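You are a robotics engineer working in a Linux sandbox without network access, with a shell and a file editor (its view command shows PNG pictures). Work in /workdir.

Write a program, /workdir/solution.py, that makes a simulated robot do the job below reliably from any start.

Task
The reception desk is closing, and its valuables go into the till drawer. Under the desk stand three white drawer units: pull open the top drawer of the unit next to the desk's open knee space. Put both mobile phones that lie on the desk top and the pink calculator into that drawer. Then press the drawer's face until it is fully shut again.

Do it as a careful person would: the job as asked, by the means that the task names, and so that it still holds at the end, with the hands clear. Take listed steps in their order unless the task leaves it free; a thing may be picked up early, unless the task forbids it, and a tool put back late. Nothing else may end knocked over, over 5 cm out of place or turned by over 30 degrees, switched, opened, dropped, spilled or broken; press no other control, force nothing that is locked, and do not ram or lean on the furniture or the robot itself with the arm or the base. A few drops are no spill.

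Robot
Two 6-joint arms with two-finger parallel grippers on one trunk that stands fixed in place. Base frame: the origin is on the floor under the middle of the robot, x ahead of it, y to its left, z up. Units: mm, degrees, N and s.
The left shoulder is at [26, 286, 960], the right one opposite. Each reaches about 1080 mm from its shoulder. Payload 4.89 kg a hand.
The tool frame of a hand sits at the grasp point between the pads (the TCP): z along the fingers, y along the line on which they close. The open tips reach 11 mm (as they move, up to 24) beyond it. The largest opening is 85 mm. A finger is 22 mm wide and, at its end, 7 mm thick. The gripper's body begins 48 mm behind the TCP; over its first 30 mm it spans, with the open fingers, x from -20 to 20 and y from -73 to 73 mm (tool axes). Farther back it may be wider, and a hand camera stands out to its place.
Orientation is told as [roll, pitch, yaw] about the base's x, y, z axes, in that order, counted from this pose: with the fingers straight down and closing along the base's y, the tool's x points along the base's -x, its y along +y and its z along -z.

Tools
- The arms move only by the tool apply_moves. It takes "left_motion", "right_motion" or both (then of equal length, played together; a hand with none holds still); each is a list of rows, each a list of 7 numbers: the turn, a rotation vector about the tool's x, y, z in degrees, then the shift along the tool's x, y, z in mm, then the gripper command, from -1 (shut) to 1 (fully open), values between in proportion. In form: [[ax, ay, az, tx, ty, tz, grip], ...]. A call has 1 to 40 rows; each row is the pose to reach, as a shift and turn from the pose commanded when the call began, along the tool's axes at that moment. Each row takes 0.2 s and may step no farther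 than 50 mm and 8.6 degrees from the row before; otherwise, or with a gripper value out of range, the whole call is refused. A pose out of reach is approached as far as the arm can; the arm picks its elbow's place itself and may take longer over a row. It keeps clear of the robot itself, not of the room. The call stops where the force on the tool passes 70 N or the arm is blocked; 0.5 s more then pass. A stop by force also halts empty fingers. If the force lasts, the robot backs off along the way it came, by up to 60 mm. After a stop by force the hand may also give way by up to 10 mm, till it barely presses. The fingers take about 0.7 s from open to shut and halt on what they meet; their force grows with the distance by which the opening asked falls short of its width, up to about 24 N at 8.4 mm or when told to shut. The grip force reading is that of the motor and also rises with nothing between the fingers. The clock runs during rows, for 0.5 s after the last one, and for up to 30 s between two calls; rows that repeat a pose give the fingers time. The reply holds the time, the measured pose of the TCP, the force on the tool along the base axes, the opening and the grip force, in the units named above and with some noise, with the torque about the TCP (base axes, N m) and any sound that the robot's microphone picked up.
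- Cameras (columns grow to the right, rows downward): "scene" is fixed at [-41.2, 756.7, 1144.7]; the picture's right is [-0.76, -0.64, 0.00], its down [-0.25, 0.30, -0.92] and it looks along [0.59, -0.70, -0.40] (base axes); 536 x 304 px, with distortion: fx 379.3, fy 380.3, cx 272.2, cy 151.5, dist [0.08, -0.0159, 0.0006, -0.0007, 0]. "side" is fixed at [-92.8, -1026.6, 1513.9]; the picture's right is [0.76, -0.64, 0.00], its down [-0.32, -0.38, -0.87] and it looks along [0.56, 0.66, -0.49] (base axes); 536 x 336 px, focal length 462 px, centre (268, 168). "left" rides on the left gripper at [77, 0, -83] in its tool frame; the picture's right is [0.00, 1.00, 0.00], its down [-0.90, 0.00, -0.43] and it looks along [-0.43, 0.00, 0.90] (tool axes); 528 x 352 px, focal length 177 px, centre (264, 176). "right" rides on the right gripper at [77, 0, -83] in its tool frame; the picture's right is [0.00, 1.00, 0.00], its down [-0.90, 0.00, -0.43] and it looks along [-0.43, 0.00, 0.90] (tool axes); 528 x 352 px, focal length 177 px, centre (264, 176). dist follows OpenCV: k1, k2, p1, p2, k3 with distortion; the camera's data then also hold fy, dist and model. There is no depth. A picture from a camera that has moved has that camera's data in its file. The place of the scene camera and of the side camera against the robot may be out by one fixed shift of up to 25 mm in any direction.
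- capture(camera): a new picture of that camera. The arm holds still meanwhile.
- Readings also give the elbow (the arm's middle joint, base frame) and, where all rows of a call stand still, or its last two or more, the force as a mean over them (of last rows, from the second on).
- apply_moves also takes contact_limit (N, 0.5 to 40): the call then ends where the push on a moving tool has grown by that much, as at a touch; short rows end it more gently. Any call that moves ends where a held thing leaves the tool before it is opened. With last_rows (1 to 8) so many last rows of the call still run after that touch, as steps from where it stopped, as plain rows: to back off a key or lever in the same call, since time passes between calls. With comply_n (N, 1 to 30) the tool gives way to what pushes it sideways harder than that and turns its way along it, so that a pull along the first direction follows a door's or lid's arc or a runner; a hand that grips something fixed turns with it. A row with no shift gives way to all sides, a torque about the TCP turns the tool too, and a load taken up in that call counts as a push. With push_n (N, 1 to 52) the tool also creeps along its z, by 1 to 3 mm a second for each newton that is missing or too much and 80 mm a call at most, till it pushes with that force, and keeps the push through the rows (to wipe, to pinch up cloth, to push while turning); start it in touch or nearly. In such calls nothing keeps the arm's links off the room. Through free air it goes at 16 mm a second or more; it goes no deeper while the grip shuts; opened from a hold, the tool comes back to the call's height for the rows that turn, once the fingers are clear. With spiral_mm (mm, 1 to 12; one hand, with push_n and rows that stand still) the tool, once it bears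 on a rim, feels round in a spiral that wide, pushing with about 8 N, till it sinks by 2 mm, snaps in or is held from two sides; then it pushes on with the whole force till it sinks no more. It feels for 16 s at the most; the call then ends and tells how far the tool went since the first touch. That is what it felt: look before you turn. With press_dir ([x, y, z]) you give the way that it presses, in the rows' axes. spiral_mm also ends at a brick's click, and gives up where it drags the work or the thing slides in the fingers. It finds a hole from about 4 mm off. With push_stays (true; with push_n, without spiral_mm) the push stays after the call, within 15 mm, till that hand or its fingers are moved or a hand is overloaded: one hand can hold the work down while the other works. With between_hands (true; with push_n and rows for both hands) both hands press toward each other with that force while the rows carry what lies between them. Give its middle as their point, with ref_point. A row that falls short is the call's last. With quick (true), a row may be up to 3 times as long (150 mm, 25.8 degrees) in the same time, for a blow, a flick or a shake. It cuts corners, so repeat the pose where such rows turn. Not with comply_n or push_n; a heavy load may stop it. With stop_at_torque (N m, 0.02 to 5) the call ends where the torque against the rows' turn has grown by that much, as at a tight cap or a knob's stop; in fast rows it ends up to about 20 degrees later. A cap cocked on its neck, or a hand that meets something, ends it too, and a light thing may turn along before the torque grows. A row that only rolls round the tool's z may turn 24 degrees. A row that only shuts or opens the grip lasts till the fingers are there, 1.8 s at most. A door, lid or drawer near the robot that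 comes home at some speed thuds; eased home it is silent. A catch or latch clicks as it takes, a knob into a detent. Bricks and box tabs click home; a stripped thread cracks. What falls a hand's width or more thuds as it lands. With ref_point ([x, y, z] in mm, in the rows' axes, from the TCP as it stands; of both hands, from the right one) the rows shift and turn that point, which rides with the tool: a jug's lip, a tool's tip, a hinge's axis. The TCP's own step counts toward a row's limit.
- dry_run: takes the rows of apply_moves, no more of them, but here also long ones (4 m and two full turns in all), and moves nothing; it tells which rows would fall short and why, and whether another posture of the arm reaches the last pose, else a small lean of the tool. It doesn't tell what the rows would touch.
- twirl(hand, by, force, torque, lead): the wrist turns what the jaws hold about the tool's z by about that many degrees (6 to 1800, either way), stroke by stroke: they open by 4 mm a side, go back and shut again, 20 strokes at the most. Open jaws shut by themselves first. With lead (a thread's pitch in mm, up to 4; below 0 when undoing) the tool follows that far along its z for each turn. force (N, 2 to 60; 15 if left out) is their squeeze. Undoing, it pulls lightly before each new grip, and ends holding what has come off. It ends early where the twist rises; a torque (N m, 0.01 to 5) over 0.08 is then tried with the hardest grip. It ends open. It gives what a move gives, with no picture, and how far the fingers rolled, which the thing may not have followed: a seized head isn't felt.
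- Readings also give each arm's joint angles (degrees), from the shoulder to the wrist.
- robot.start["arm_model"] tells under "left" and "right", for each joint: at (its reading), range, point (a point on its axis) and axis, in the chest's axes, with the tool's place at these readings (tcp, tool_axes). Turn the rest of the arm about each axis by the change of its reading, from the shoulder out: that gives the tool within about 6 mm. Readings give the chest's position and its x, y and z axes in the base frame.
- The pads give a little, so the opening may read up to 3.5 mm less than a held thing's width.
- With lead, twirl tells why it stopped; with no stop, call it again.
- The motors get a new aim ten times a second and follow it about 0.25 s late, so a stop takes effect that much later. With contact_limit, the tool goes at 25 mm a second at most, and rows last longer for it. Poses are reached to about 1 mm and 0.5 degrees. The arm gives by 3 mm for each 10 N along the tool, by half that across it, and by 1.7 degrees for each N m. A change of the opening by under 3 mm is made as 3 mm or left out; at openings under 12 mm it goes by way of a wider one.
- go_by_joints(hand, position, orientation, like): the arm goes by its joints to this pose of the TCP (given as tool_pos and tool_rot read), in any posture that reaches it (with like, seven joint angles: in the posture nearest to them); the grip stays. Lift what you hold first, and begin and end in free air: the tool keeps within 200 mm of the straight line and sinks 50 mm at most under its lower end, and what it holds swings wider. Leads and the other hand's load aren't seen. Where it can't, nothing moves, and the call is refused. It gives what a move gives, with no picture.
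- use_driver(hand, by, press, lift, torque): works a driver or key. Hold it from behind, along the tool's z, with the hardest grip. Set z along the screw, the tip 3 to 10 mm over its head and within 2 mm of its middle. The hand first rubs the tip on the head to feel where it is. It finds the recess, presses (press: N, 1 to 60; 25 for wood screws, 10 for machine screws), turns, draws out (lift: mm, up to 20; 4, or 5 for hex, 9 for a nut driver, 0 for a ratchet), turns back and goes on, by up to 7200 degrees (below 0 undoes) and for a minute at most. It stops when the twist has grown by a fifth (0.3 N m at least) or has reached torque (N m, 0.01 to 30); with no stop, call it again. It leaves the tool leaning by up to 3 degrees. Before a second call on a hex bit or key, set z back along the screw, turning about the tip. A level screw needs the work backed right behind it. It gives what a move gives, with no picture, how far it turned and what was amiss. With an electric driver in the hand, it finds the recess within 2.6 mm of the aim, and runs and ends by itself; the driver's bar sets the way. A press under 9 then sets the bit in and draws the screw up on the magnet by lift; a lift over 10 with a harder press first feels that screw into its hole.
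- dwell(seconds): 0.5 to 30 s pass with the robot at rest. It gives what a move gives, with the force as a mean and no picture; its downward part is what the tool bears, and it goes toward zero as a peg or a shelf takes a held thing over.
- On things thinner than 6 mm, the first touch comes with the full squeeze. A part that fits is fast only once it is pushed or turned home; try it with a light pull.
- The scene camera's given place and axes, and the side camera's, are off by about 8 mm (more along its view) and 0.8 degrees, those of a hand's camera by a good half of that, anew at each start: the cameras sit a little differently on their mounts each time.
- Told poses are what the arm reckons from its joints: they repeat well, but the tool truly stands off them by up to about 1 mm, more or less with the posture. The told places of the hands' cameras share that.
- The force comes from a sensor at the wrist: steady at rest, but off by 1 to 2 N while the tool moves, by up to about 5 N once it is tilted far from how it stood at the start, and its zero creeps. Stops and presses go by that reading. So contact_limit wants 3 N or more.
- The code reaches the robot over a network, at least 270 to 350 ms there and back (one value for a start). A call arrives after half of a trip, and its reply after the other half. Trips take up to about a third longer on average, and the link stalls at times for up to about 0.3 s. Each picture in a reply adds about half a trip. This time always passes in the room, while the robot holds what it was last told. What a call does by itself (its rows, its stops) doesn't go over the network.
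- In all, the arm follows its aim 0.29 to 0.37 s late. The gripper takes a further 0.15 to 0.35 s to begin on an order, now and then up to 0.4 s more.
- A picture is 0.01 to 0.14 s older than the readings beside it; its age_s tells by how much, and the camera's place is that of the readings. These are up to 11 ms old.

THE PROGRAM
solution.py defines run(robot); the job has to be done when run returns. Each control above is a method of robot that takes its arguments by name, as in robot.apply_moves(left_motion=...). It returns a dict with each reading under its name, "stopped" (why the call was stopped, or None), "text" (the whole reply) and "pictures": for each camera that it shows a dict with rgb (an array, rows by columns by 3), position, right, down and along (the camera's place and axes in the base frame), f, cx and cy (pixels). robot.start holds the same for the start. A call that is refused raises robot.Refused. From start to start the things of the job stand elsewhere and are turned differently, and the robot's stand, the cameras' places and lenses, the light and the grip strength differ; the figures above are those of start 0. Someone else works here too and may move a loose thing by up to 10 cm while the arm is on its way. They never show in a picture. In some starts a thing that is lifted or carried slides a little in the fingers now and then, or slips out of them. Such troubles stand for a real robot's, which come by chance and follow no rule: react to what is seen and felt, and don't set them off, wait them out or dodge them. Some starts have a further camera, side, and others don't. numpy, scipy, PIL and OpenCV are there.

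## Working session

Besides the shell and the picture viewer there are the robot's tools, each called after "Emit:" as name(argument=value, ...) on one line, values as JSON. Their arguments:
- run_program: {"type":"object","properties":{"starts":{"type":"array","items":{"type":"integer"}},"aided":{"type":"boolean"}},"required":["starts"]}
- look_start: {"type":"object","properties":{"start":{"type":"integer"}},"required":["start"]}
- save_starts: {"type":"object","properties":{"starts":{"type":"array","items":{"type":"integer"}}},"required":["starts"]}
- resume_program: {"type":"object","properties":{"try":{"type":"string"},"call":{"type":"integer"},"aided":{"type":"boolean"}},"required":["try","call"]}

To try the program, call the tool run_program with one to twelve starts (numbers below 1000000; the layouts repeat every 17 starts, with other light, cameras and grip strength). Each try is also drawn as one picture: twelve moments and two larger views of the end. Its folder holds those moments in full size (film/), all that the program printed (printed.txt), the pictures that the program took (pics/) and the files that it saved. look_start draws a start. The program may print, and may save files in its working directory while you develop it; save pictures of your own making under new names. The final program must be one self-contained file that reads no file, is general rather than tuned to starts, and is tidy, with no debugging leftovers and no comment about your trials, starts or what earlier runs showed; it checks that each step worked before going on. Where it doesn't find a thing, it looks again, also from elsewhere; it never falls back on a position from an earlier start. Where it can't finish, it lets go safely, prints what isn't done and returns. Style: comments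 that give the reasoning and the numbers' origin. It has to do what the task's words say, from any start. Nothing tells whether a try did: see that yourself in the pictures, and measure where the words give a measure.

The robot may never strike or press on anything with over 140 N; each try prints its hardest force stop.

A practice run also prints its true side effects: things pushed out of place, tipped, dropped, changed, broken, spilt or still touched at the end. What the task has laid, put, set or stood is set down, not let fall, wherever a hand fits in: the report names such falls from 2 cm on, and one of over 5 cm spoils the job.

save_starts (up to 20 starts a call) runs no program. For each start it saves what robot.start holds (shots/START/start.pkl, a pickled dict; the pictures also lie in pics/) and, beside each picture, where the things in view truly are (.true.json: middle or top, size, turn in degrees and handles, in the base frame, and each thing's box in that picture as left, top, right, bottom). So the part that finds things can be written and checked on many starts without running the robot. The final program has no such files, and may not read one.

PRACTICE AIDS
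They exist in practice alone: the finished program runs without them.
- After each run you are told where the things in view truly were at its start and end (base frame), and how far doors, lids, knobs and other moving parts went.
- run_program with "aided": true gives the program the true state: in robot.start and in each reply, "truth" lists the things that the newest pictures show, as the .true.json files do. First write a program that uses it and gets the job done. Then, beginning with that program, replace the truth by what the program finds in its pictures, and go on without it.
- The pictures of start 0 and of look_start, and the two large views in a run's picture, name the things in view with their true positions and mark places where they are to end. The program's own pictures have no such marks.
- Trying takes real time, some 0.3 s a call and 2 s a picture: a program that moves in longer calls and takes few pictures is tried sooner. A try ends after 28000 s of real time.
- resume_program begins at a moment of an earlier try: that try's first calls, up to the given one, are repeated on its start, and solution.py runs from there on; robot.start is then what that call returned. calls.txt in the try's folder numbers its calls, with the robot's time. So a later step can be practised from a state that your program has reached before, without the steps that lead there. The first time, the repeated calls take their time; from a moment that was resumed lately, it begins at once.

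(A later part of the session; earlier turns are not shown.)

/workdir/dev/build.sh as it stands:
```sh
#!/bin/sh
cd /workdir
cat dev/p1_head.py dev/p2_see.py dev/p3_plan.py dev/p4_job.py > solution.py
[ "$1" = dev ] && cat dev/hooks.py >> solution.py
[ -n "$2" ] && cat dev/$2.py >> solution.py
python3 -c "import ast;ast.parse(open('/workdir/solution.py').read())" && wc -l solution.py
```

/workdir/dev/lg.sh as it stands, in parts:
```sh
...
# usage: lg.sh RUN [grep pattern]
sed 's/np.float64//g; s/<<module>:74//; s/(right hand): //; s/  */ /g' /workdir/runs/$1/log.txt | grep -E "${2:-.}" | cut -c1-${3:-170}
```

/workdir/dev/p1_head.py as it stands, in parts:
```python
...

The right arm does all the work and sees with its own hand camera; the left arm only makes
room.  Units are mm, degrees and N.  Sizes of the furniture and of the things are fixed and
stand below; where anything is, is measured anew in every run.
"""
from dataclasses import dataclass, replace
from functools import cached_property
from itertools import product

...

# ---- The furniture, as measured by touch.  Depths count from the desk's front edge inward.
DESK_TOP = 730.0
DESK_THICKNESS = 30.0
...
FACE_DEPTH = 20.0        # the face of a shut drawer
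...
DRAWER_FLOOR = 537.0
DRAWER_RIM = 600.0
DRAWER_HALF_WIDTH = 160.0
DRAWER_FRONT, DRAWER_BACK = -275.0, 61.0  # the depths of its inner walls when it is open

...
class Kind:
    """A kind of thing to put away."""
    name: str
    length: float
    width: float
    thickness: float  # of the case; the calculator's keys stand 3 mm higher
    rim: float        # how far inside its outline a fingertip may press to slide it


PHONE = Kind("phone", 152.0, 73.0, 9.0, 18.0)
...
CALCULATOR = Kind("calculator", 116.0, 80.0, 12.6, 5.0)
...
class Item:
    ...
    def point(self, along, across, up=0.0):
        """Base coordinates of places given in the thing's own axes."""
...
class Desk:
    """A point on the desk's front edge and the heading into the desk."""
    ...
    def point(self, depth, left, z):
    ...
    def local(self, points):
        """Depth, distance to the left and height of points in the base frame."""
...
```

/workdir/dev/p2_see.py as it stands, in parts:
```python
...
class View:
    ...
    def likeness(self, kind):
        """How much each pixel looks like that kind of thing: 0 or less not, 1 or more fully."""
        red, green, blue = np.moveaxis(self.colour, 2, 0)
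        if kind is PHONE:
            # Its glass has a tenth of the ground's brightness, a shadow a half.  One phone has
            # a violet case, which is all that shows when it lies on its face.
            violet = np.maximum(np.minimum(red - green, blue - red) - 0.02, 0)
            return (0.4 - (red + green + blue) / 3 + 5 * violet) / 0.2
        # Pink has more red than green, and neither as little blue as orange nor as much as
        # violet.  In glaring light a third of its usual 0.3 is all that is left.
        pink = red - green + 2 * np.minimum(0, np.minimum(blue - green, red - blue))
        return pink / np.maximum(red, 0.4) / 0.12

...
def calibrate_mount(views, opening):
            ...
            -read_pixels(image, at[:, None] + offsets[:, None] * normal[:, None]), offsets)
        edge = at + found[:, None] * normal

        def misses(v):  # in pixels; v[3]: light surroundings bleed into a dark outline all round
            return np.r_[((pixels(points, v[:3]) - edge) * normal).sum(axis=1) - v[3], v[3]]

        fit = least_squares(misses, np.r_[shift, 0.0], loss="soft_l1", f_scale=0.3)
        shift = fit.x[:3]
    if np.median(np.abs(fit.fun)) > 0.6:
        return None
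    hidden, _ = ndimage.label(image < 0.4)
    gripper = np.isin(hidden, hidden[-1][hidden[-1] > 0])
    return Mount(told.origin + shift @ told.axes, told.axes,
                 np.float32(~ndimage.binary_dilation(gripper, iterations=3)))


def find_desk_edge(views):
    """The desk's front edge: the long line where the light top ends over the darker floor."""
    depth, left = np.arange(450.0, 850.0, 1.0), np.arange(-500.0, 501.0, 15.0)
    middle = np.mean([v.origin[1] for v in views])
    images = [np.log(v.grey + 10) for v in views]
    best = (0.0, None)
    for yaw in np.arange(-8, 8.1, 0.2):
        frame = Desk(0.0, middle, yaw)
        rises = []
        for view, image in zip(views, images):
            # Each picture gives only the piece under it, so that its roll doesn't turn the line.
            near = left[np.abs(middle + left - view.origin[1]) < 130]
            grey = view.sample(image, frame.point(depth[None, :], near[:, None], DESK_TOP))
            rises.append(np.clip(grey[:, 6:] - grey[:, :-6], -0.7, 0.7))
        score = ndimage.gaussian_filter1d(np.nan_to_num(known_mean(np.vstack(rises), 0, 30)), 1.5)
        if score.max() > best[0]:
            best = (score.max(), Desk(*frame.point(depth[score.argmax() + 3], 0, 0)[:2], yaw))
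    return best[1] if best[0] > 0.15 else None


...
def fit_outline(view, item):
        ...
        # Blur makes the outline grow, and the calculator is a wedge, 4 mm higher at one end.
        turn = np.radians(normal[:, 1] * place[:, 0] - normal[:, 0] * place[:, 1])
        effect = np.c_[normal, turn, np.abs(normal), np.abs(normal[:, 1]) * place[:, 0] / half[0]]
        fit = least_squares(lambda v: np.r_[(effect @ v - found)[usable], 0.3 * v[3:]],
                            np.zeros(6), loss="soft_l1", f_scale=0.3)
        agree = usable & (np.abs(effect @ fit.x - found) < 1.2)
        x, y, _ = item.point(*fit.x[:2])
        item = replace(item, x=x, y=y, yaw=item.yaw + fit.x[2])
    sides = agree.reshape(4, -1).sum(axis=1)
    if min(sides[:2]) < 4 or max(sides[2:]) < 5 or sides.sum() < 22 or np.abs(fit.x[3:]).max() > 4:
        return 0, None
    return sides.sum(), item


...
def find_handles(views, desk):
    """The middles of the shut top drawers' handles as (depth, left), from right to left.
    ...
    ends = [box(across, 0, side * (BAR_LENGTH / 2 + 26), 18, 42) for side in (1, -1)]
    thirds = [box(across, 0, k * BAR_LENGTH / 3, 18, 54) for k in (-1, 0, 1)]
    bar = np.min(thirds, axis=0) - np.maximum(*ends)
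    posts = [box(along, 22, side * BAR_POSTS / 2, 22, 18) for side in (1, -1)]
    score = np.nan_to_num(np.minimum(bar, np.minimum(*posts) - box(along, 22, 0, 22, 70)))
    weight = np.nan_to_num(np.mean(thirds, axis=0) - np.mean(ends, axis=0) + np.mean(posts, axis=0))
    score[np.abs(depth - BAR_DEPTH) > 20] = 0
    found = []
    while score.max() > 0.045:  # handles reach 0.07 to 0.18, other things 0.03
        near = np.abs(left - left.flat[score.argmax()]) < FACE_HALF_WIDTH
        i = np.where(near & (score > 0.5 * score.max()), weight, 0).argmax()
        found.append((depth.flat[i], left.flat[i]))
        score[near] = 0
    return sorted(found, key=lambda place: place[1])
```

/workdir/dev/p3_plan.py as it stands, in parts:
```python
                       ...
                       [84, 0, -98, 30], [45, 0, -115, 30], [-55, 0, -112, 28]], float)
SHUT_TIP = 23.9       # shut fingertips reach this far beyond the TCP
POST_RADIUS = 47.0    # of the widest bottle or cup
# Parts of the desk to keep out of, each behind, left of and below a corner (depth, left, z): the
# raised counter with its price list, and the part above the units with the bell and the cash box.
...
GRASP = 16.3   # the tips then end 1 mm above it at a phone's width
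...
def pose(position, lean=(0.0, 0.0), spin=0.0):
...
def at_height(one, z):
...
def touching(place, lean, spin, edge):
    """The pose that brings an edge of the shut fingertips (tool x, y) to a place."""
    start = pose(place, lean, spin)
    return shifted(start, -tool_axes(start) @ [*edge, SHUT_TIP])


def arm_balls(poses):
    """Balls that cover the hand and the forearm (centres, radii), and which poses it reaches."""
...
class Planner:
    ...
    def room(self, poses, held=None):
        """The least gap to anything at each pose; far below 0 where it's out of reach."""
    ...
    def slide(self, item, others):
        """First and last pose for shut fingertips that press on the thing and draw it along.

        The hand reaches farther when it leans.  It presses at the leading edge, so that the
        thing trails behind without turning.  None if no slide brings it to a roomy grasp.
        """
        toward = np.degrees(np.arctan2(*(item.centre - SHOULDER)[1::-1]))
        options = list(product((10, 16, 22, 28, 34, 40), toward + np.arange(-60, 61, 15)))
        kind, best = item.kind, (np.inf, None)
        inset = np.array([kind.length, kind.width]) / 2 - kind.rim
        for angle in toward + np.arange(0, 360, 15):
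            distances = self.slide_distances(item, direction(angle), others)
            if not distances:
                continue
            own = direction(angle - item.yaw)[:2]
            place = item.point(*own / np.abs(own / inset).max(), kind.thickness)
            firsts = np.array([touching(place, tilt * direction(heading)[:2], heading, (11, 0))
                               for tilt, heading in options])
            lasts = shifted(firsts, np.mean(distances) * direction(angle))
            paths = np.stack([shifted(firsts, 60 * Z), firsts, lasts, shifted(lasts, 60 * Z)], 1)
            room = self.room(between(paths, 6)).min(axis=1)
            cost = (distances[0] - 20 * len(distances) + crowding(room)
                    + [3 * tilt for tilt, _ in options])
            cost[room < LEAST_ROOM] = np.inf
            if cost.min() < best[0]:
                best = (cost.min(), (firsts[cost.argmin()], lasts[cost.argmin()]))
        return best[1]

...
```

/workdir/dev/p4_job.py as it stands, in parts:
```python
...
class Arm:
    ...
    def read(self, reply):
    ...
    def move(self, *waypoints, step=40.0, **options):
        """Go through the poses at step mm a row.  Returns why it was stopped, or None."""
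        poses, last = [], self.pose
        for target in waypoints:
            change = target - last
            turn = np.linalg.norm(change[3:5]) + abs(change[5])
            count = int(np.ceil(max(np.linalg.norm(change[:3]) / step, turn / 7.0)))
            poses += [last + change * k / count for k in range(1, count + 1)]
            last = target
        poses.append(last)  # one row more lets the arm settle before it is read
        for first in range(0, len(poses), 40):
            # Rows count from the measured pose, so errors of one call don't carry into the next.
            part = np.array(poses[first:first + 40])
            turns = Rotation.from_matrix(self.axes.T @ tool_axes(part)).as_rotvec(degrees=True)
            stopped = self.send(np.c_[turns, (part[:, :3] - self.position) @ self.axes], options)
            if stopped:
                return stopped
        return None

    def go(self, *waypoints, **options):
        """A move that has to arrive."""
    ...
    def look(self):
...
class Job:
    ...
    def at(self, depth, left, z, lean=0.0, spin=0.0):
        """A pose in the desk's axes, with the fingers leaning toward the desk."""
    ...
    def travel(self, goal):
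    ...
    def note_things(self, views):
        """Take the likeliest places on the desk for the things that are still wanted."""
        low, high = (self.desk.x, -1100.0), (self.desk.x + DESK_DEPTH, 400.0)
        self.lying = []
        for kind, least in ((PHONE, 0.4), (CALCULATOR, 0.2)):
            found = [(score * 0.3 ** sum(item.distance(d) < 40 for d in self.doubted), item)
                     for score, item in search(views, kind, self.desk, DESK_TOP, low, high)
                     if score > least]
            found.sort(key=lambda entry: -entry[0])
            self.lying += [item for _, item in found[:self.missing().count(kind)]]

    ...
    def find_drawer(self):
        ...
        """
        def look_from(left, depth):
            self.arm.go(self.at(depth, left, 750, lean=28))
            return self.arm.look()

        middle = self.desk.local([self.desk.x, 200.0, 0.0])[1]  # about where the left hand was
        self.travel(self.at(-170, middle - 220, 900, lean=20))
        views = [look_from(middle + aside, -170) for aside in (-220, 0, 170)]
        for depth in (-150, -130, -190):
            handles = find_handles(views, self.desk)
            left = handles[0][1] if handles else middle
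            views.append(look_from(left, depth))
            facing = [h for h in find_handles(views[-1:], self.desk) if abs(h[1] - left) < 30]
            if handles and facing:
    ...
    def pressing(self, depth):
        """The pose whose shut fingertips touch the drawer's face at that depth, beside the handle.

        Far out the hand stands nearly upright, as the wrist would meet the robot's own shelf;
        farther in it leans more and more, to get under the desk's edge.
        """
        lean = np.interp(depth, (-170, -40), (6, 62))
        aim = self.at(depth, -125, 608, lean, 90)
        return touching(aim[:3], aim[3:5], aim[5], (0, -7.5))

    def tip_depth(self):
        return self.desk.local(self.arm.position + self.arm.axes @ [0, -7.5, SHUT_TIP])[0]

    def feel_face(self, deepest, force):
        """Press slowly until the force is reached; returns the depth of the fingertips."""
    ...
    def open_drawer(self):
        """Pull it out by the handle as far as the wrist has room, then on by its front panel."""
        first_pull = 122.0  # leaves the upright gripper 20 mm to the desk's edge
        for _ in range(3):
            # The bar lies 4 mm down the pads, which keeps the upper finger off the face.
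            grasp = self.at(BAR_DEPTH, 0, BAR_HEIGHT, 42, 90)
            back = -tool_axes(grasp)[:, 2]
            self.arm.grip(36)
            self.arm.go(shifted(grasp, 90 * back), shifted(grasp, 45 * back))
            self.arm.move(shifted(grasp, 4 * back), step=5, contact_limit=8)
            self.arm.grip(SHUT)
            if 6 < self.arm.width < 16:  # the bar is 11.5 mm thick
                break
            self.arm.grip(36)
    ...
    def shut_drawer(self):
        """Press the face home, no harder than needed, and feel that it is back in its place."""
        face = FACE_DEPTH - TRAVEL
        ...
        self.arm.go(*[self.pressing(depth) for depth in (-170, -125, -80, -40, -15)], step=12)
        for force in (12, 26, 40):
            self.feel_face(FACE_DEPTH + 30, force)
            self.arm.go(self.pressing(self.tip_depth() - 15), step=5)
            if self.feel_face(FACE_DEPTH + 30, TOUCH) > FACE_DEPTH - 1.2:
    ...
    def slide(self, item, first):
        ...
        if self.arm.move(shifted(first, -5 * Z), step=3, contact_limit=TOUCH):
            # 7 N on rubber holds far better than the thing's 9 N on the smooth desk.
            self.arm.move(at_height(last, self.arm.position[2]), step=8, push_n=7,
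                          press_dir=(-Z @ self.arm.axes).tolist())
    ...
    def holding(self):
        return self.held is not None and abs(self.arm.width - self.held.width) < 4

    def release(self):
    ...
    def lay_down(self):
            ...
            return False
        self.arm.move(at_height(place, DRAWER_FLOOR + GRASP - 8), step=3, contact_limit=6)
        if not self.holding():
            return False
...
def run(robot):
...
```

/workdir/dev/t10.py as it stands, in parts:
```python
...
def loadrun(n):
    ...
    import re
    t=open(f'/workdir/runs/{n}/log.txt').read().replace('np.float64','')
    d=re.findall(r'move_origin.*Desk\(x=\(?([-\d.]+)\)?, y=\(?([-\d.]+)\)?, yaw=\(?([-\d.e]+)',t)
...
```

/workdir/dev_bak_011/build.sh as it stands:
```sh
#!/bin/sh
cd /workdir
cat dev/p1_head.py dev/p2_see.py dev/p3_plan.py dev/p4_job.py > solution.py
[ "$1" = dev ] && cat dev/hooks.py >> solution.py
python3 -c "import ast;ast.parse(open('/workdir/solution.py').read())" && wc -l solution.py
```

Emit:
run_program(starts=[27,29,47], aided=true)

```text
start 27: the program ran to its end; ended at 368 s after 182 calls; force stops 0; side effects: none; picture: runs/016_start27/film.png
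truly, at the start (base frame, mm): top supplies pedestal drawer middle [813.0, 230.0, 556.0], slid to 0.0 (shut 0.0, open 325.0); mobile phone middle [839.0, -229.0, 734.0], turned 168.0 degrees; mobile phone middle [718.0, -481.0, 734.0], turned 31.0 degrees; calculator middle [900.0, -484.0, 738.0], turned 107.0 degrees; shaker cup lid middle [660.0, -625.0, 867.0], turned 90.0 degrees; shaker cup middle [660.0, -625.0, 798.0], turned 90.0 degrees; desk bell middle [760.0, 250.0, 761.0], turned -90.0 degrees; drink flask lid middle [938.0, -607.0, 878.0], turned 90.0 degrees; drink flask middle [938.0, -607.0, 793.0], turned 90.0 degrees
truly, at the end (base frame, mm): top supplies pedestal drawer middle [813.0, 230.0, 556.0], slid to -0.0 (shut 0.0, open 325.0); mobile phone middle [818.0, 276.0, 551.0], turned -18.0 degrees; mobile phone middle [783.0, 300.0, 542.0], turned 0.0 degrees; calculator middle [786.0, 145.0, 554.0], turned -180.0 degrees; desk bell middle [760.0, 250.0, 761.0], turned -90.0 degrees; notepad middle [960.0, 180.0, 734.0], turned 0.0 degrees
truly, parts that move: top supplies pedestal drawer slides from 0 (shut) to 325 (open) mm: 0 at the start, 0 to 325 on the way, -0 at the end; cash box key turns from 0 (shut) to 90 (open) degrees: -0 at the start, -0 to -0 on the way, -0 at the end; cash box lid turns from 0 (shut) to 105 (open) degrees: -0 at the start, -0 to -0 on the way, -0 at the end; middle supplies pedestal drawer slides from 0 (shut) to 325 (open) mm: 0 at the start, 0 to 0 on the way, 0 at the end
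Not done: a phone has not been seen in the drawer.

start 29: the program ran to its end; ended at 399 s after 192 calls; force stops 0; side effects: none; picture: runs/016_start29/film.png
truly, at the start (base frame, mm): top supplies pedestal drawer middle [813.0, 130.0, 556.0], slid to 0.0 (shut 0.0, open 325.0); mobile phone middle [1051.0, -550.0, 734.0], turned 85.0 degrees; mobile phone middle [815.0, -378.0, 734.0], turned 116.0 degrees; calculator middle [1029.0, -421.0, 738.0], turned 29.0 degrees; desk bell middle [760.0, 150.0, 761.0], turned -90.0 degrees; shaker cup lid middle [660.0, -725.0, 867.0], turned 90.0 degrees; shaker cup middle [660.0, -725.0, 798.0], turned 90.0 degrees
truly, at the end (base frame, mm): top supplies pedestal drawer middle [813.0, 130.0, 556.0], slid to -0.0 (shut 0.0, open 325.0); mobile phone middle [892.0, 107.0, 542.0], turned 0.0 degrees; mobile phone middle [794.0, 198.0, 542.0], turned 0.0 degrees; calculator middle [795.0, 42.0, 545.0], turned -1.0 degrees; desk bell middle [760.0, 150.0, 761.0], turned -90.0 degrees; notepad middle [960.0, 80.0, 734.0], turned 0.0 degrees
truly, parts that move: top supplies pedestal drawer slides from 0 (shut) to 325 (open) mm: 0 at the start, 0 to 325 on the way, -0 at the end; cash box key turns from 0 (shut) to 90 (open) degrees: -0 at the start, -0 to -0 on the way, -0 at the end; cash box lid turns from 0 (shut) to 105 (open) degrees: -0 at the start, -0 to -0 on the way, -0 at the end; middle supplies pedestal drawer slides from 0 (shut) to 325 (open) mm: 0 at the start, 0 to 0 on the way, 0 at the end
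Both phones and the calculator are in the drawer, and it is shut.

start 47: the program ran to its end; ended at 386 s after 182 calls; force stops 0; side effects: none; picture: runs/016_start47/film.png
truly, at the start (base frame, mm): top supplies pedestal drawer middle [813.0, 230.0, 556.0], slid to 0.0 (shut 0.0, open 325.0); mobile phone middle [1115.0, -346.0, 734.0], turned -82.0 degrees; mobile phone middle [763.0, -299.0, 734.0], turned -82.0 degrees; calculator middle [861.0, -488.0, 738.0], turned -81.0 degrees; shaker cup lid middle [660.0, -625.0, 867.0], turned 90.0 degrees; desk bell middle [760.0, 250.0, 761.0], turned -90.0 degrees; shaker cup middle [660.0, -625.0, 798.0], turned 90.0 degrees; cash box key middle [813.0, 485.0, 760.0], turned to -0.0 degrees (shut 0.0, open 90.0); drink flask lid middle [938.0, -608.0, 878.0], turned 90.0 degrees; cash box lid middle [897.0, 480.0, 806.0], turned to -0.0 degrees (shut 0.0, open 105.0); lid middle [991.0, -166.0, 993.0], turned 90.0 degrees; notepad middle [960.0, 180.0, 734.0], turned 0.0 degrees; drink flask middle [938.0, -608.0, 793.0], turned 90.0 degrees; cash box middle [900.0, 480.0, 756.0], turned -90.0 degrees
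truly, at the end (base frame, mm): top supplies pedestal drawer middle [813.0, 230.0, 556.0], slid to -0.0 (shut 0.0, open 325.0); mobile phone middle [888.0, 211.0, 542.0], turned 0.0 degrees; mobile phone middle [790.0, 300.0, 542.0], turned 0.0 degrees; calculator middle [774.0, 142.0, 542.0], turned -168.0 degrees; desk bell middle [760.0, 250.0, 761.0], turned -90.0 degrees; notepad middle [960.0, 180.0, 734.0], turned 0.0 degrees
truly, parts that move: top supplies pedestal drawer slides from 0 (shut) to 325 (open) mm: 0 at the start, 0 to 325 on the way, -0 at the end; cash box key turns from 0 (shut) to 90 (open) degrees: -0 at the start, -0 to -0 on the way, -0 at the end; cash box lid turns from 0 (shut) to 105 (open) degrees: -0 at the start, -0 to -0 on the way, -0 at the end; middle supplies pedestal drawer slides from 0 (shut) to 325 (open) mm: 0 at the start, 0 to 0 on the way, 0 at the end
Both phones and the calculator are in the drawer, and it is shut.
```

```bash
cd /workdir; dev/build.sh dev; grep -nE 'FORCED|locate|PIC|lay_down|stopped' runs/016_start27/log.txt | sed 's/np.float64//g; s/(right hand): //; s/  */ /g' | sed -n '14,90p' | cut -c1-210
```

```text
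1300 solution.py
58: locate phon(720.1,-482.1,-58.2,L730) err al2.1 ac1.2 y0.8
60: PIC 11 [('mobi', 839.0, -229.0, 734.0, 78, 0), ('mobi', 761.0, -391.0, 734.0, -62, 0), ('calc', 900.0, -484.0, 738.0, 17, 0)]
62: locate phon(761.2,-392.5,-61.0,L730) err al1.4 ac-0.6 y1.0
65: PIC 12 [('mobi', 839.0, -229.0, 734.0, 78, 0), ('mobi', 761.0, -391.0, 734.0, -62, 0), ('calc', 900.0, -484.0, 738.0, 17, 0)]
67: locate phon(762.8,-393.2,-61.6,L730) err al2.8 ac0.5 y0.4
69: PIC 13 [('mobi', 839.0, -229.0, 734.0, 78, 0), ('mobi', 761.0, -391.0, 734.0, -62, 0), ('calc', 900.0, -484.0, 738.0, 17, 0)]
71: locate phon(762.1,-393.6,-61.5,L730) err al2.9 ac-0.3 y0.5
74: PIC 14 [('mobi', 839.0, -229.0, 734.0, 78, 0), ('mobi', 761.0, -391.0, 734.0, -62, 0), ('calc', 900.0, -484.0, 738.0, 17, 0)]
76: locate phon(761.7,-393.3,-61.4,L730) err al2.4 ac-0.5 y0.6
79:t124.5 bring:1174<bring:1313 n19 p[649.7 147.8 778.1 0.2 -0.3 80.5] F[0.4, 0.1, -0.6] T[-0.01, 0.03, 0.01] w55.6 stopped in row 19 the held thing left the tool; the commanded pose is now the measured one
84: PIC 15 [('mobi', 839.0, -229.0, 734.0, 78, 0), ('mobi', 661.0, 133.0, 734.0, 79, 0), ('calc', 900.0, -484.0, 738.0, 17, 0)]
86: locate phon(661.2,130.7,79.0,L730) err al-2.3 ac-0.7 y0.0
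88: PIC 16 [('mobi', 839.0, -229.0, 734.0, 78, 0), ('mobi', 661.0, 133.0, 734.0, 79, 0), ('calc', 900.0, -484.0, 738.0, 17, 0)]
90: locate phon(661.2,130.2,79.2,L730) err al-2.7 ac-0.8 y0.2
92: PIC 17 [('mobi', 839.0, -229.0, 734.0, 78, 0), ('mobi', 661.0, 133.0, 734.0, 79, 0), ('calc', 900.0, -484.0, 738.0, 17, 0)]
94: locate phon(660.9,131.0,79.1,L730) err al-2.0 ac-0.3 y0.1
97: PIC 18 [('mobi', 839.0, -229.0, 734.0, 78, 0), ('mobi', 661.0, 133.0, 734.0, 79, 0), ('calc', 900.0, -484.0, 738.0, 17, 0)]
99: locate phon(660.9,131.3,79.0,L730) err al-1.7 ac-0.2 y-0.0
103: PIC 19 [('mobi', 839.0, -229.0, 734.0, 78, 0), ('mobi', 553.0, 230.0, 576.0, -90, 0), ('calc', 900.0, -484.0, 738.0, 17, 0)]
105:t158.2 lay_down:1201<carry:1162 n16 {'contact_limit': 6} p[456.7 295.7 553.4 0.4 -0.1 89.8] F[0.0, -0.6, -1.6] T[0.12, 0.01, 0.01] w72.8 stopped in row 15 the force on the tool changed by as much as was ask
107:t161.6 rise:838<lay_down:1205 n4 p[456.8 295.1 636.6 0.4 -0.3 90.3] F[-0.2, 0.2, -0.7] T[-0.02, -0.03, -0.01] w85.2 
108: PIC 20 [('mobi', 839.0, -229.0, 734.0, 78, 0), ('mobi', 457.0, 298.0, 542.0, -90, 0), ('calc', 900.0, -484.0, 738.0, 17, 0)]
110: locate phon(457.6,295.7,-90.0,L537) err al2.3 ac0.6 y0.0
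111:t164.4 rise:838<lay_down:1207 n6 p[457.2 295.1 830.1 0.4 -0.3 90.3] F[-0.7, -0.1, -0.3] T[0.02, -0.09, -0.01] w85.2 
113: PIC 21 [('mobi', 839.0, -229.0, 734.0, 78, 0), ('mobi', 457.0, 298.0, 542.0, -90, 0), ('calc', 900.0, -484.0, 738.0, 17, 0)]
115: locate phon(839.2,-231.6,78.6,L730) err al-2.5 ac-0.7 y0.6
117: PIC 22 [('mobi', 839.0, -229.0, 734.0, 78, 0), ('mobi', 457.0, 298.0, 542.0, -90, 0), ('calc', 900.0, -484.0, 738.0, 17, 0)]
119: locate phon(839.0,-231.0,78.6,L730) err al-2.0 ac-0.4 y0.6
122: PIC 23 [('mobi', 839.0, -229.0, 734.0, 78, 0), ('mobi', 457.0, 298.0, 542.0, -90, 0), ('calc', 900.0, -484.0, 738.0, 17, 0)]
124: locate phon(838.8,-230.5,78.6,L730) err al-1.5 ac-0.1 y0.6
128:FORCED DROP -49.259193090524874 -41.73815006354934
134: PIC 24 [('mobi', 487.0, 275.0, 551.0, 73, 180), ('mobi', 453.0, 300.0, 542.0, -90, 0), ('calc', 900.0, -484.0, 738.0, 17, 0)]
136: locate None
138: PIC 25 [('mobi', 487.0, 275.0, 551.0, 73, 180), ('mobi', 453.0, 300.0, 542.0, -90, 0), ('calc', 900.0, -484.0, 738.0, 17, 0)]
140: locate None
143: PIC 26 [('mobi', 487.0, 275.0, 551.0, 73, 180), ('mobi', 453.0, 300.0, 542.0, -90, 0), ('calc', 900.0, -484.0, 738.0, 17, 0)]
145: locate None
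147: PIC 27 [('mobi', 487.0, 275.0, 551.0, 73, 180), ('mobi', 453.0, 300.0, 542.0, -90, 0), ('calc', 900.0, -484.0, 738.0, 17, 0)]
149: locate None
153: PIC 28 [('mobi', 487.0, 275.0, 551.0, 73, 180), ('mobi', 453.0, 300.0, 542.0, -90, 0), ('calc', 900.0, -484.0, 738.0, 17, 0)]
155: locate calc(897.2,-482.2,18.7,L730) err al-2.0 ac2.6 y1.7
159:t224.6 slide:1131<fetch:1062 n10 {'contact_limit': 4.5} p[ 933.6 -440.1 765.9 4.1 -9. -63.9] F[-0.4, 0.2, 0.8] T[-0.01, -0.09, 0.02] w0.0 stopped in row 10 the force on the tool changed by as much as was as
163: PIC 29 [('mobi', 487.0, 275.0, 551.0, 73, 180), ('mobi', 453.0, 300.0, 542.0, -90, 0), ('calc', 916.0, -460.0, 738.0, 17, 0)]
165: locate calc(913.1,-459.3,18.2,L730) err al-2.6 ac1.6 y1.2
167: PIC 30 [('mobi', 487.0, 275.0, 551.0, 73, 180), ('mobi', 453.0, 300.0, 542.0, -90, 0), ('calc', 916.0, -460.0, 738.0, 17, 0)]
169: locate calc(912.9,-462.2,16.9,L730) err al-3.7 ac-1.2 y-0.1
171: PIC 31 [('mobi', 487.0, 275.0, 551.0, 73, 180), ('mobi', 453.0, 300.0, 542.0, -90, 0), ('calc', 916.0, -460.0, 738.0, 17, 0)]
173: locate calc(912.8,-461.6,17.0,L730) err al-3.5 ac-0.6 y0.0
176: PIC 32 [('mobi', 487.0, 275.0, 551.0, 73, 180), ('mobi', 453.0, 300.0, 542.0, -90, 0), ('calc', 916.0, -460.0, 738.0, 17, 0)]
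178: locate calc(912.6,-461.4,16.9,L730) err al-3.7 ac-0.4 y-0.1
182: PIC 33 [('mobi', 487.0, 275.0, 551.0, 73, 180), ('mobi', 453.0, 300.0, 542.0, -90, 0), ('calc', 552.0, 230.0, 579.0, -90, 0)]
184:t262.5 lay_down:1201<carry:1162 n15 {'contact_limit': 6} p[456.9 143.8 560.6 0.4 0.6 90.1] F[0.4, 1.0, 1.8] T[0.08, -0.04, 0.02] w80.0 stopped in row 12 the force on the tool changed by as much as was asked
186:t265.8 rise:838<lay_down:1205 n3 p[456.2 143.2 635.8 0. -0.1 90.1] F[0.0, 0.7, -0.6] T[-0.09, 0.01, 0.0] w85.2 
187: PIC 34 [('mobi', 488.0, 275.0, 551.0, 72, 180), ('mobi', 453.0, 300.0, 542.0, -90, 0), ('calc', 455.0, 145.0, 554.0, -90, 8)]
189: locate calc(455.4,139.9,-89.5,L537) err al5.1 ac0.3 y0.5
190:t268.6 rise:838<lay_down:1207 n6 p[456.9 143.2 830.8 0. -0.1 90.1] F[-0.3, 0.1, -0.5] T[0.0, -0.04, 0.0] w85.2 
193: PIC 35 [('mobi', 488.0, 275.0, 551.0, 72, 180), ('mobi', 453.0, 300.0, 542.0, -90, 0), ('calc', 455.0, 145.0, 554.0, -90, 8)]
195: PIC 36 [('mobi', 488.0, 275.0, 551.0, 72, 180), ('mobi', 453.0, 300.0, 542.0, -90, 0), ('calc', 455.0, 145.0, 554.0, -90, 8)]
197: PIC 37 [('mobi', 488.0, 275.0, 551.0, 72, 180), ('mobi', 453.0, 300.0, 542.0, -90, 0), ('calc', 455.0, 145.0, 554.0, -90, 8)]
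199: PIC 38 [('mobi', 488.0, 275.0, 551.0, 72, 180), ('mobi', 453.0, 300.0, 542.0, -90, 0), ('calc', 455.0, 145.0, 554.0, -90, 8)]
201: PIC 39 [('mobi', 488.0, 275.0, 551.0, 72, 180), ('mobi', 453.0, 300.0, 542.0, -90, 0), ('calc', 455.0, 145.0, 554.0, -90, 8)]
203: PIC 40 [('mobi', 488.0, 275.0, 551.0, 72, 180), ('mobi', 453.0, 300.0, 542.0, -90, 0), ('calc', 455.0, 145.0, 554.0, -90, 8)]
208: PIC 41 [('mobi', 488.0, 275.0, 551.0, 72, 180), ('mobi', 453.0, 300.0, 542.0, -90, 0), ('calc', 455.0, 145.0, 554.0, -90, 8)]
210: PIC 42 [('mobi', 488.0, 275.0, 551.0, 72, 180), ('mobi', 453.0, 300.0, 542.0, -90, 0), ('calc', 455.0, 145.0, 554.0, -90, 8)]
212: PIC 43 [('mobi', 488.0, 275.0, 551.0, 72, 180), ('mobi', 453.0, 300.0, 542.0, -90, 0), ('calc', 455.0, 145.0, 554.0, -90, 8)]
214: PIC 44 [('mobi', 488.0, 275.0, 551.0, 72, 180), ('mobi', 453.0, 300.0, 542.0, -90, 0), ('calc', 455.0, 145.0, 554.0, -90, 8)]
216: PIC 45 [('mobi', 488.0, 275.0, 551.0, 72, 180), ('mobi', 453.0, 300.0, 542.0, -90, 0), ('calc', 455.0, 145.0, 554.0, -90, 8)]
218: PIC 46 [('mobi', 488.0, 275.0, 551.0, 72, 180), ('mobi', 453.0, 300.0, 542.0, -90, 0), ('calc', 455.0, 145.0, 554.0, -90, 8)]
223: PIC 47 [('mobi', 488.0, 275.0, 551.0, 72, 180), ('mobi', 453.0, 300.0, 542.0, -90, 0), ('calc', 455.0, 145.0, 554.0, -90, 8)]
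225: PIC 48 [('mobi', 488.0, 275.0, 551.0, 72, 180), ('mobi', 453.0, 300.0, 542.0, -90, 0), ('calc', 455.0, 145.0, 554.0, -90, 8)]
227: PIC 49 [('mobi', 488.0, 275.0, 551.0, 72, 180), ('mobi', 453.0, 300.0, 542.0, -90, 0), ('calc', 455.0, 145.0, 554.0, -90, 8)]
229: PIC 50 [('mobi', 488.0, 275.0, 551.0, 72, 180), ('mobi', 453.0, 300.0, 542.0, -90, 0), ('calc', 455.0, 145.0, 554.0, -90, 8)]
231: PIC 51 [('mobi', 488.0, 275.0, 551.0, 72, 180), ('mobi', 453.0, 300.0, 542.0, -90, 0), ('calc', 455.0, 145.0, 554.0, -90, 8)]
233: PIC 52 [('mobi', 488.0, 275.0, 551.0, 72, 180), ('mobi', 453.0, 300.0, 542.0, -90, 0), ('calc', 455.0, 145.0, 554.0, -90, 8)]
240:t356.6 feel_face:945<shut_drawer:1001 n34 {'contact_limit': 12} p[646.9 103.3 613.2 62.3 -0. 90. ] F[-0.1, 0.3, -1.4] T[0.02, -0.14, -0.11] w0.0 stopped in row 22 the force on the tool changed by as much as
243:t361.2 feel_face:945<shut_drawer:1003 n24 {'contact_limit': 4.5} p[646.8 102.9 612.4 61.8 -0.1 90.1] F[0.2, 1.0, -1.8] T[0.01, -0.16, -0.14] w0.0 stopped in row 10 the force on the tool changed by as much a
```

```bash
cd /workdir; cp -r dev dev_bak_016 2>/dev/null; cat > /tmp/chk.py <<'E'
exec(open('/workdir/dev/ev.py').read())
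for dx in (600,650):
  d=Desk(dx,0,0)
  for depth in (-190,-170,-150,-130):
    ys=np.arange(-400,700,10); P=np.array([pose(d.point(depth,y,750),(28,0),0) for y in ys])
    r=arm_balls(P)[2]; print(dx,depth,ys[r].min(),ys[r].max())
E
python3 /tmp/chk.py; python3 -m pyflakes --version; python3 -m pycodestyle --version; python3 -m pylint --version
```

```text
600 -190 -400 460
600 -170 -400 450
600 -150 -400 440
600 -130 -400 440
650 -190 -400 440
650 -170 -400 430
650 -150 -400 420
650 -130 -400 420
python3.13: No module named pyflakes
python3.13: No module named pycodestyle
python3.13: No module named pylint
```

```bash
cd /workdir; cat > /tmp/edit.py <<'E'
import re
def sub(path, old, new):
    s = open(path).read()
    assert s.count(old) == 1, (path, s.count(old), old[:60])
    open(path, 'w').write(s.replace(old, new))

P1, P2, P3, P4 = ('dev/p1_head.py', 'dev/p2_see.py', 'dev/p3_plan.py', 'dev/p4_job.py')

sub(P1, '''The right arm does all the work and sees with its own hand camera; the left arm only makes
room.  Units are mm, degrees and N.  Sizes of the furniture and of the things are fixed and
stand below; where anything is, is measured anew in every run.
''', '''The right arm does all the work and sees with its own hand camera; the left arm only makes
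room.  It surveys the desk, pulls the drawer open, sets the things down in it one by one and
presses it shut.  A thing that lies too far off, or too near a bottle, is slid clear first.

Units are mm, degrees and N.  The sizes of the furniture and of the things are constants; where
any of them is comes from the pictures and from touch.
''')
sub(P1, '''# ---- The furniture, as measured by touch.  Depths count from the desk's front edge inward.
''', '''# The furniture's measured sizes.  Depths count from the desk's front edge inward.
''')
sub(P1, '''DRAWER_HALF_WIDTH = 160.0
''', '''DRAWER_HALF_WIDTH = 160.0                 # inside
''')
sub(P1, '''    """A kind of thing to put away."""''', '''    """A kind of thing to put away, with its measured size."""''')

sub(P2, '''        # violet.  In glaring light a third of its usual 0.3 is all that is left.
''', '''        # violet.  The case measures 0.3 on this scale, and glare leaves little over a third.
''')
sub(P2, '''    if np.median(np.abs(fit.fun)) > 0.6:
        return None
''', '''    if np.median(np.abs(fit.fun)) > 0.6:  # a true outline fits to well under a pixel
        return None
    # The gripper is the dark patch that reaches the picture's lower border.
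''')
sub(P2, '''    return best[1] if best[0] > 0.15 else None
''', '''    return best[1] if best[0] > 0.15 else None  # a step of 15 % in brightness at the least
''')
sub(P2, '''    sides = agree.reshape(4, -1).sum(axis=1)
    if min''', '''    # It takes both long sides and one end to fix the place, and the size has to be right.
    sides = agree.reshape(4, -1).sum(axis=1)
    if min''')
sub(P2, '''    while score.max() > 0.045:  # handles reach 0.07 to 0.18, other things 0.03
''', '''    while score.max() > 0.045:  # between a dim handle's 0.07 and a seam's 0.03
''')

sub(P3, '''        inset = np.array([kind.length, kind.width]) / 2 - kind.rim
''', '''        inset = np.array([kind.length, kind.width]) / 2 - kind.rim
        # A good slide is short, has leeway at its end, keeps the arm clear and leans little.
''')

sub(P4, '''            turn = np.linalg.norm(change[3:5]) + abs(change[5])
''', '''            turn = np.linalg.norm(change[3:5]) + abs(change[5])  # a row may turn 8.6 degrees
''')
sub(P4, '''        for kind, least in ((PHONE, 0.4), (CALCULATOR, 0.2)):
''', '''        # Shadows and dark bottles score up to 0.3 as phones; the calculator fades in glare.
        for kind, least in ((PHONE, 0.4), (CALCULATOR, 0.2)):
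''')
sub(P4, '''        def look_from(left, depth):
            self.arm.go(self.at(depth, left, 750, lean=28))
            return self.arm.look()

        middle = self.desk.local([self.desk.x, 200.0, 0.0])[1]  # about where the left hand was
        self.travel(self.at(-170, middle - 220, 900, lean=20))
        views = [look_from(middle + aside, -170) for aside in (-220, 0, 170)]
        for depth in (-150, -130, -190):
            handles = find_handles(views, self.desk)
            left = handles[0][1] if handles else middle
            views.append(look_from(left, depth))
''', '''        def look_from(left, depth):  # from here the camera sees under the desk's edge
            self.arm.go(self.at(depth, left, 750, lean=28))
            return self.arm.look()

        # Three pictures span the fronts from the knee space to the end of the arm's reach.
        ahead = self.desk.local([self.desk.x, 0.0, 0.0])[1]
        self.travel(self.at(-170, ahead - 20, 900, lean=20))
        views = [look_from(ahead + aside, -170) for aside in (-20, 200, 370)]
        # A handle is confirmed from straight in front of it; with none, a new place is tried.
        for depth, aside in ((-150, 90), (-130, 290), (-190, -130), (-160, 150)):
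            handles = find_handles(views, self.desk)
            left = handles[0][1] if handles else ahead + aside
            views.append(look_from(left, depth))
''')
sub(P4, '''        farther in it leans more and more, to get under the desk's edge.
        """
        lean = np.interp(depth, (-170, -40), (6, 62))
        aim = self.at(depth, -125, 608, lean, 90)
        return touching(aim[:3], aim[3:5], aim[5], (0, -7.5))

    def tip_depth(self):
        return self.desk.local(self.arm.position + self.arm.axes @ [0, -7.5, SHUT_TIP])[0]
''', '''        farther in it leans more and more, to get under the desk's edge.  The spot is a third
        of the way from the bar's end to the face's, and 27 mm under its top.
        """
        lean = np.interp(depth, (-170, -40), (6, 62))
        aim = self.at(depth, -125, 608, lean, 90)
        return touching(aim[:3], aim[3:5], aim[5], PAD_BACK)

    def tip_depth(self):
        return self.desk.local(self.arm.position + self.arm.axes @ [*PAD_BACK, SHUT_TIP])[0]
''')
sub(P3, '''SHUT_TIP = 23.9       # shut fingertips reach this far beyond the TCP
''', '''SHUT_TIP = 23.9       # shut fingertips reach this far beyond the TCP
PAD_SIDE, PAD_BACK = (11.0, 0.0), (0.0, -7.5)  # two of their edges, as the tool's x and y
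''')
sub(P3, '''heading, (11, 0))''', '''heading, PAD_SIDE)''')
sub(P3, '''    """The pose that brings an edge of the shut fingertips (tool x, y) to a place."""''',
        '''    """The pose that brings an edge of the shut fingertips to a place."""''')
sub(P4, '''            # The bar lies 4 mm down the pads, which keeps the upper finger off the face.
''', '''            # The hand leans to stay under the desk's edge, and stops 4 mm short of the bar's
            # middle, which keeps the fingers, open by 36 mm, off the face.
''')
sub(P4, '''        for force in (12, 26, 40):
            self.feel_face(FACE_DEPTH + 30, force)
''', '''        for force in (12, 26, 40):  # a catch takes 40 N at the most
            self.feel_face(FACE_DEPTH + 30, force)
            # Let go and touch it again as lightly as at first: it has to stay in by itself.
''')
sub(P4, '''            # 7 N on rubber holds far better than the thing's 9 N on the smooth desk.
''', '''            # A push of 7 N is enough, as the rubber tips grip far better than the smooth desk.
''')
sub(P4, '''        return self.held is not None and abs(self.arm.width - self.held.width) < 4
''', '''        """Whether the opening is the thing's width, but for the 3.5 mm that the pads give."""
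        return self.held is not None and abs(self.arm.width - self.held.width) < 4
''')
sub(P4, '''        self.arm.move(at_height(place, DRAWER_FLOOR + GRASP - 8), step=3, contact_limit=6)
''', '''        # Down until the floor bears it, so that it doesn't fall when the fingers open.
        self.arm.move(at_height(place, DRAWER_FLOOR + GRASP - 8), step=3, contact_limit=6)
''')
E
python3 /tmp/edit.py && dev/build.sh && awk 'length>100' solution.py
cat > dev/unused.py <<'E'
import ast,collections,re
src=open('/workdir/solution.py').read(); t=ast.parse(src)
loads=collections.Counter()
for n in ast.walk(t):
    if isinstance(n,ast.Name) and isinstance(n.ctx,ast.Load): loads[n.id]+=1
    if isinstance(n,ast.Attribute) and isinstance(n.ctx,ast.Load): loads[n.attr]+=1
for n in ast.walk(t):
    if isinstance(n,(ast.FunctionDef,ast.ClassDef)) and not loads[n.name]: print('def',n.name)
    if isinstance(n,ast.Name) and isinstance(n.ctx,ast.Store) and not loads[n.id] and n.id!='_': print('var',n.id,n.lineno)
    if isinstance(n,ast.Attribute) and isinstance(n.ctx,ast.Store) and not loads[n.attr]: print('attr',n.attr)
    if isinstance(n,(ast.Import,ast.ImportFrom)):
        for a in n.names:
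            if not loads[a.asname or a.name]: print('import',a.name)
    if isinstance(n,ast.FunctionDef):
        used={m.id for m in ast.walk(n) if isinstance(m,ast.Name) and isinstance(m.ctx,ast.Load)}
        for a in n.args.args:
            if a.arg not in used and a.arg!='self': print('arg',n.name,a.arg)
        for m in ast.walk(n):
            if isinstance(m,ast.Name) and isinstance(m.ctx,ast.Store) and m.id not in used and m.id!='_': print('local',n.name,m.id)
E
python3 dev/unused.py; grep -niE '\b(start|trial|tries|run[s]?|earlier|practice)\b' solution.py | grep '#\|"""' 
```

```text
1252 solution.py
def run
def __init__
def __init__
def __init__
def __init__
493:# The right arm, from robot.start["arm_model"].
```

```bash
cd /workdir; md5sum solution.py; tail -12 solution.py
```

```text
688ae892cfb62242d4a347acc04abdbb  solution.py
        print("Not done: " + "; ".join(undone) + "." if undone else
              "Both phones and the calculator are in the drawer, and it is shut.")


def run(robot):
    job = Job(robot)
    try:
        job.do()
    except (Failure, robot.Refused) as trouble:
        print(f"Stopped: {trouble}")
        job.let_go()
    job.report()
```

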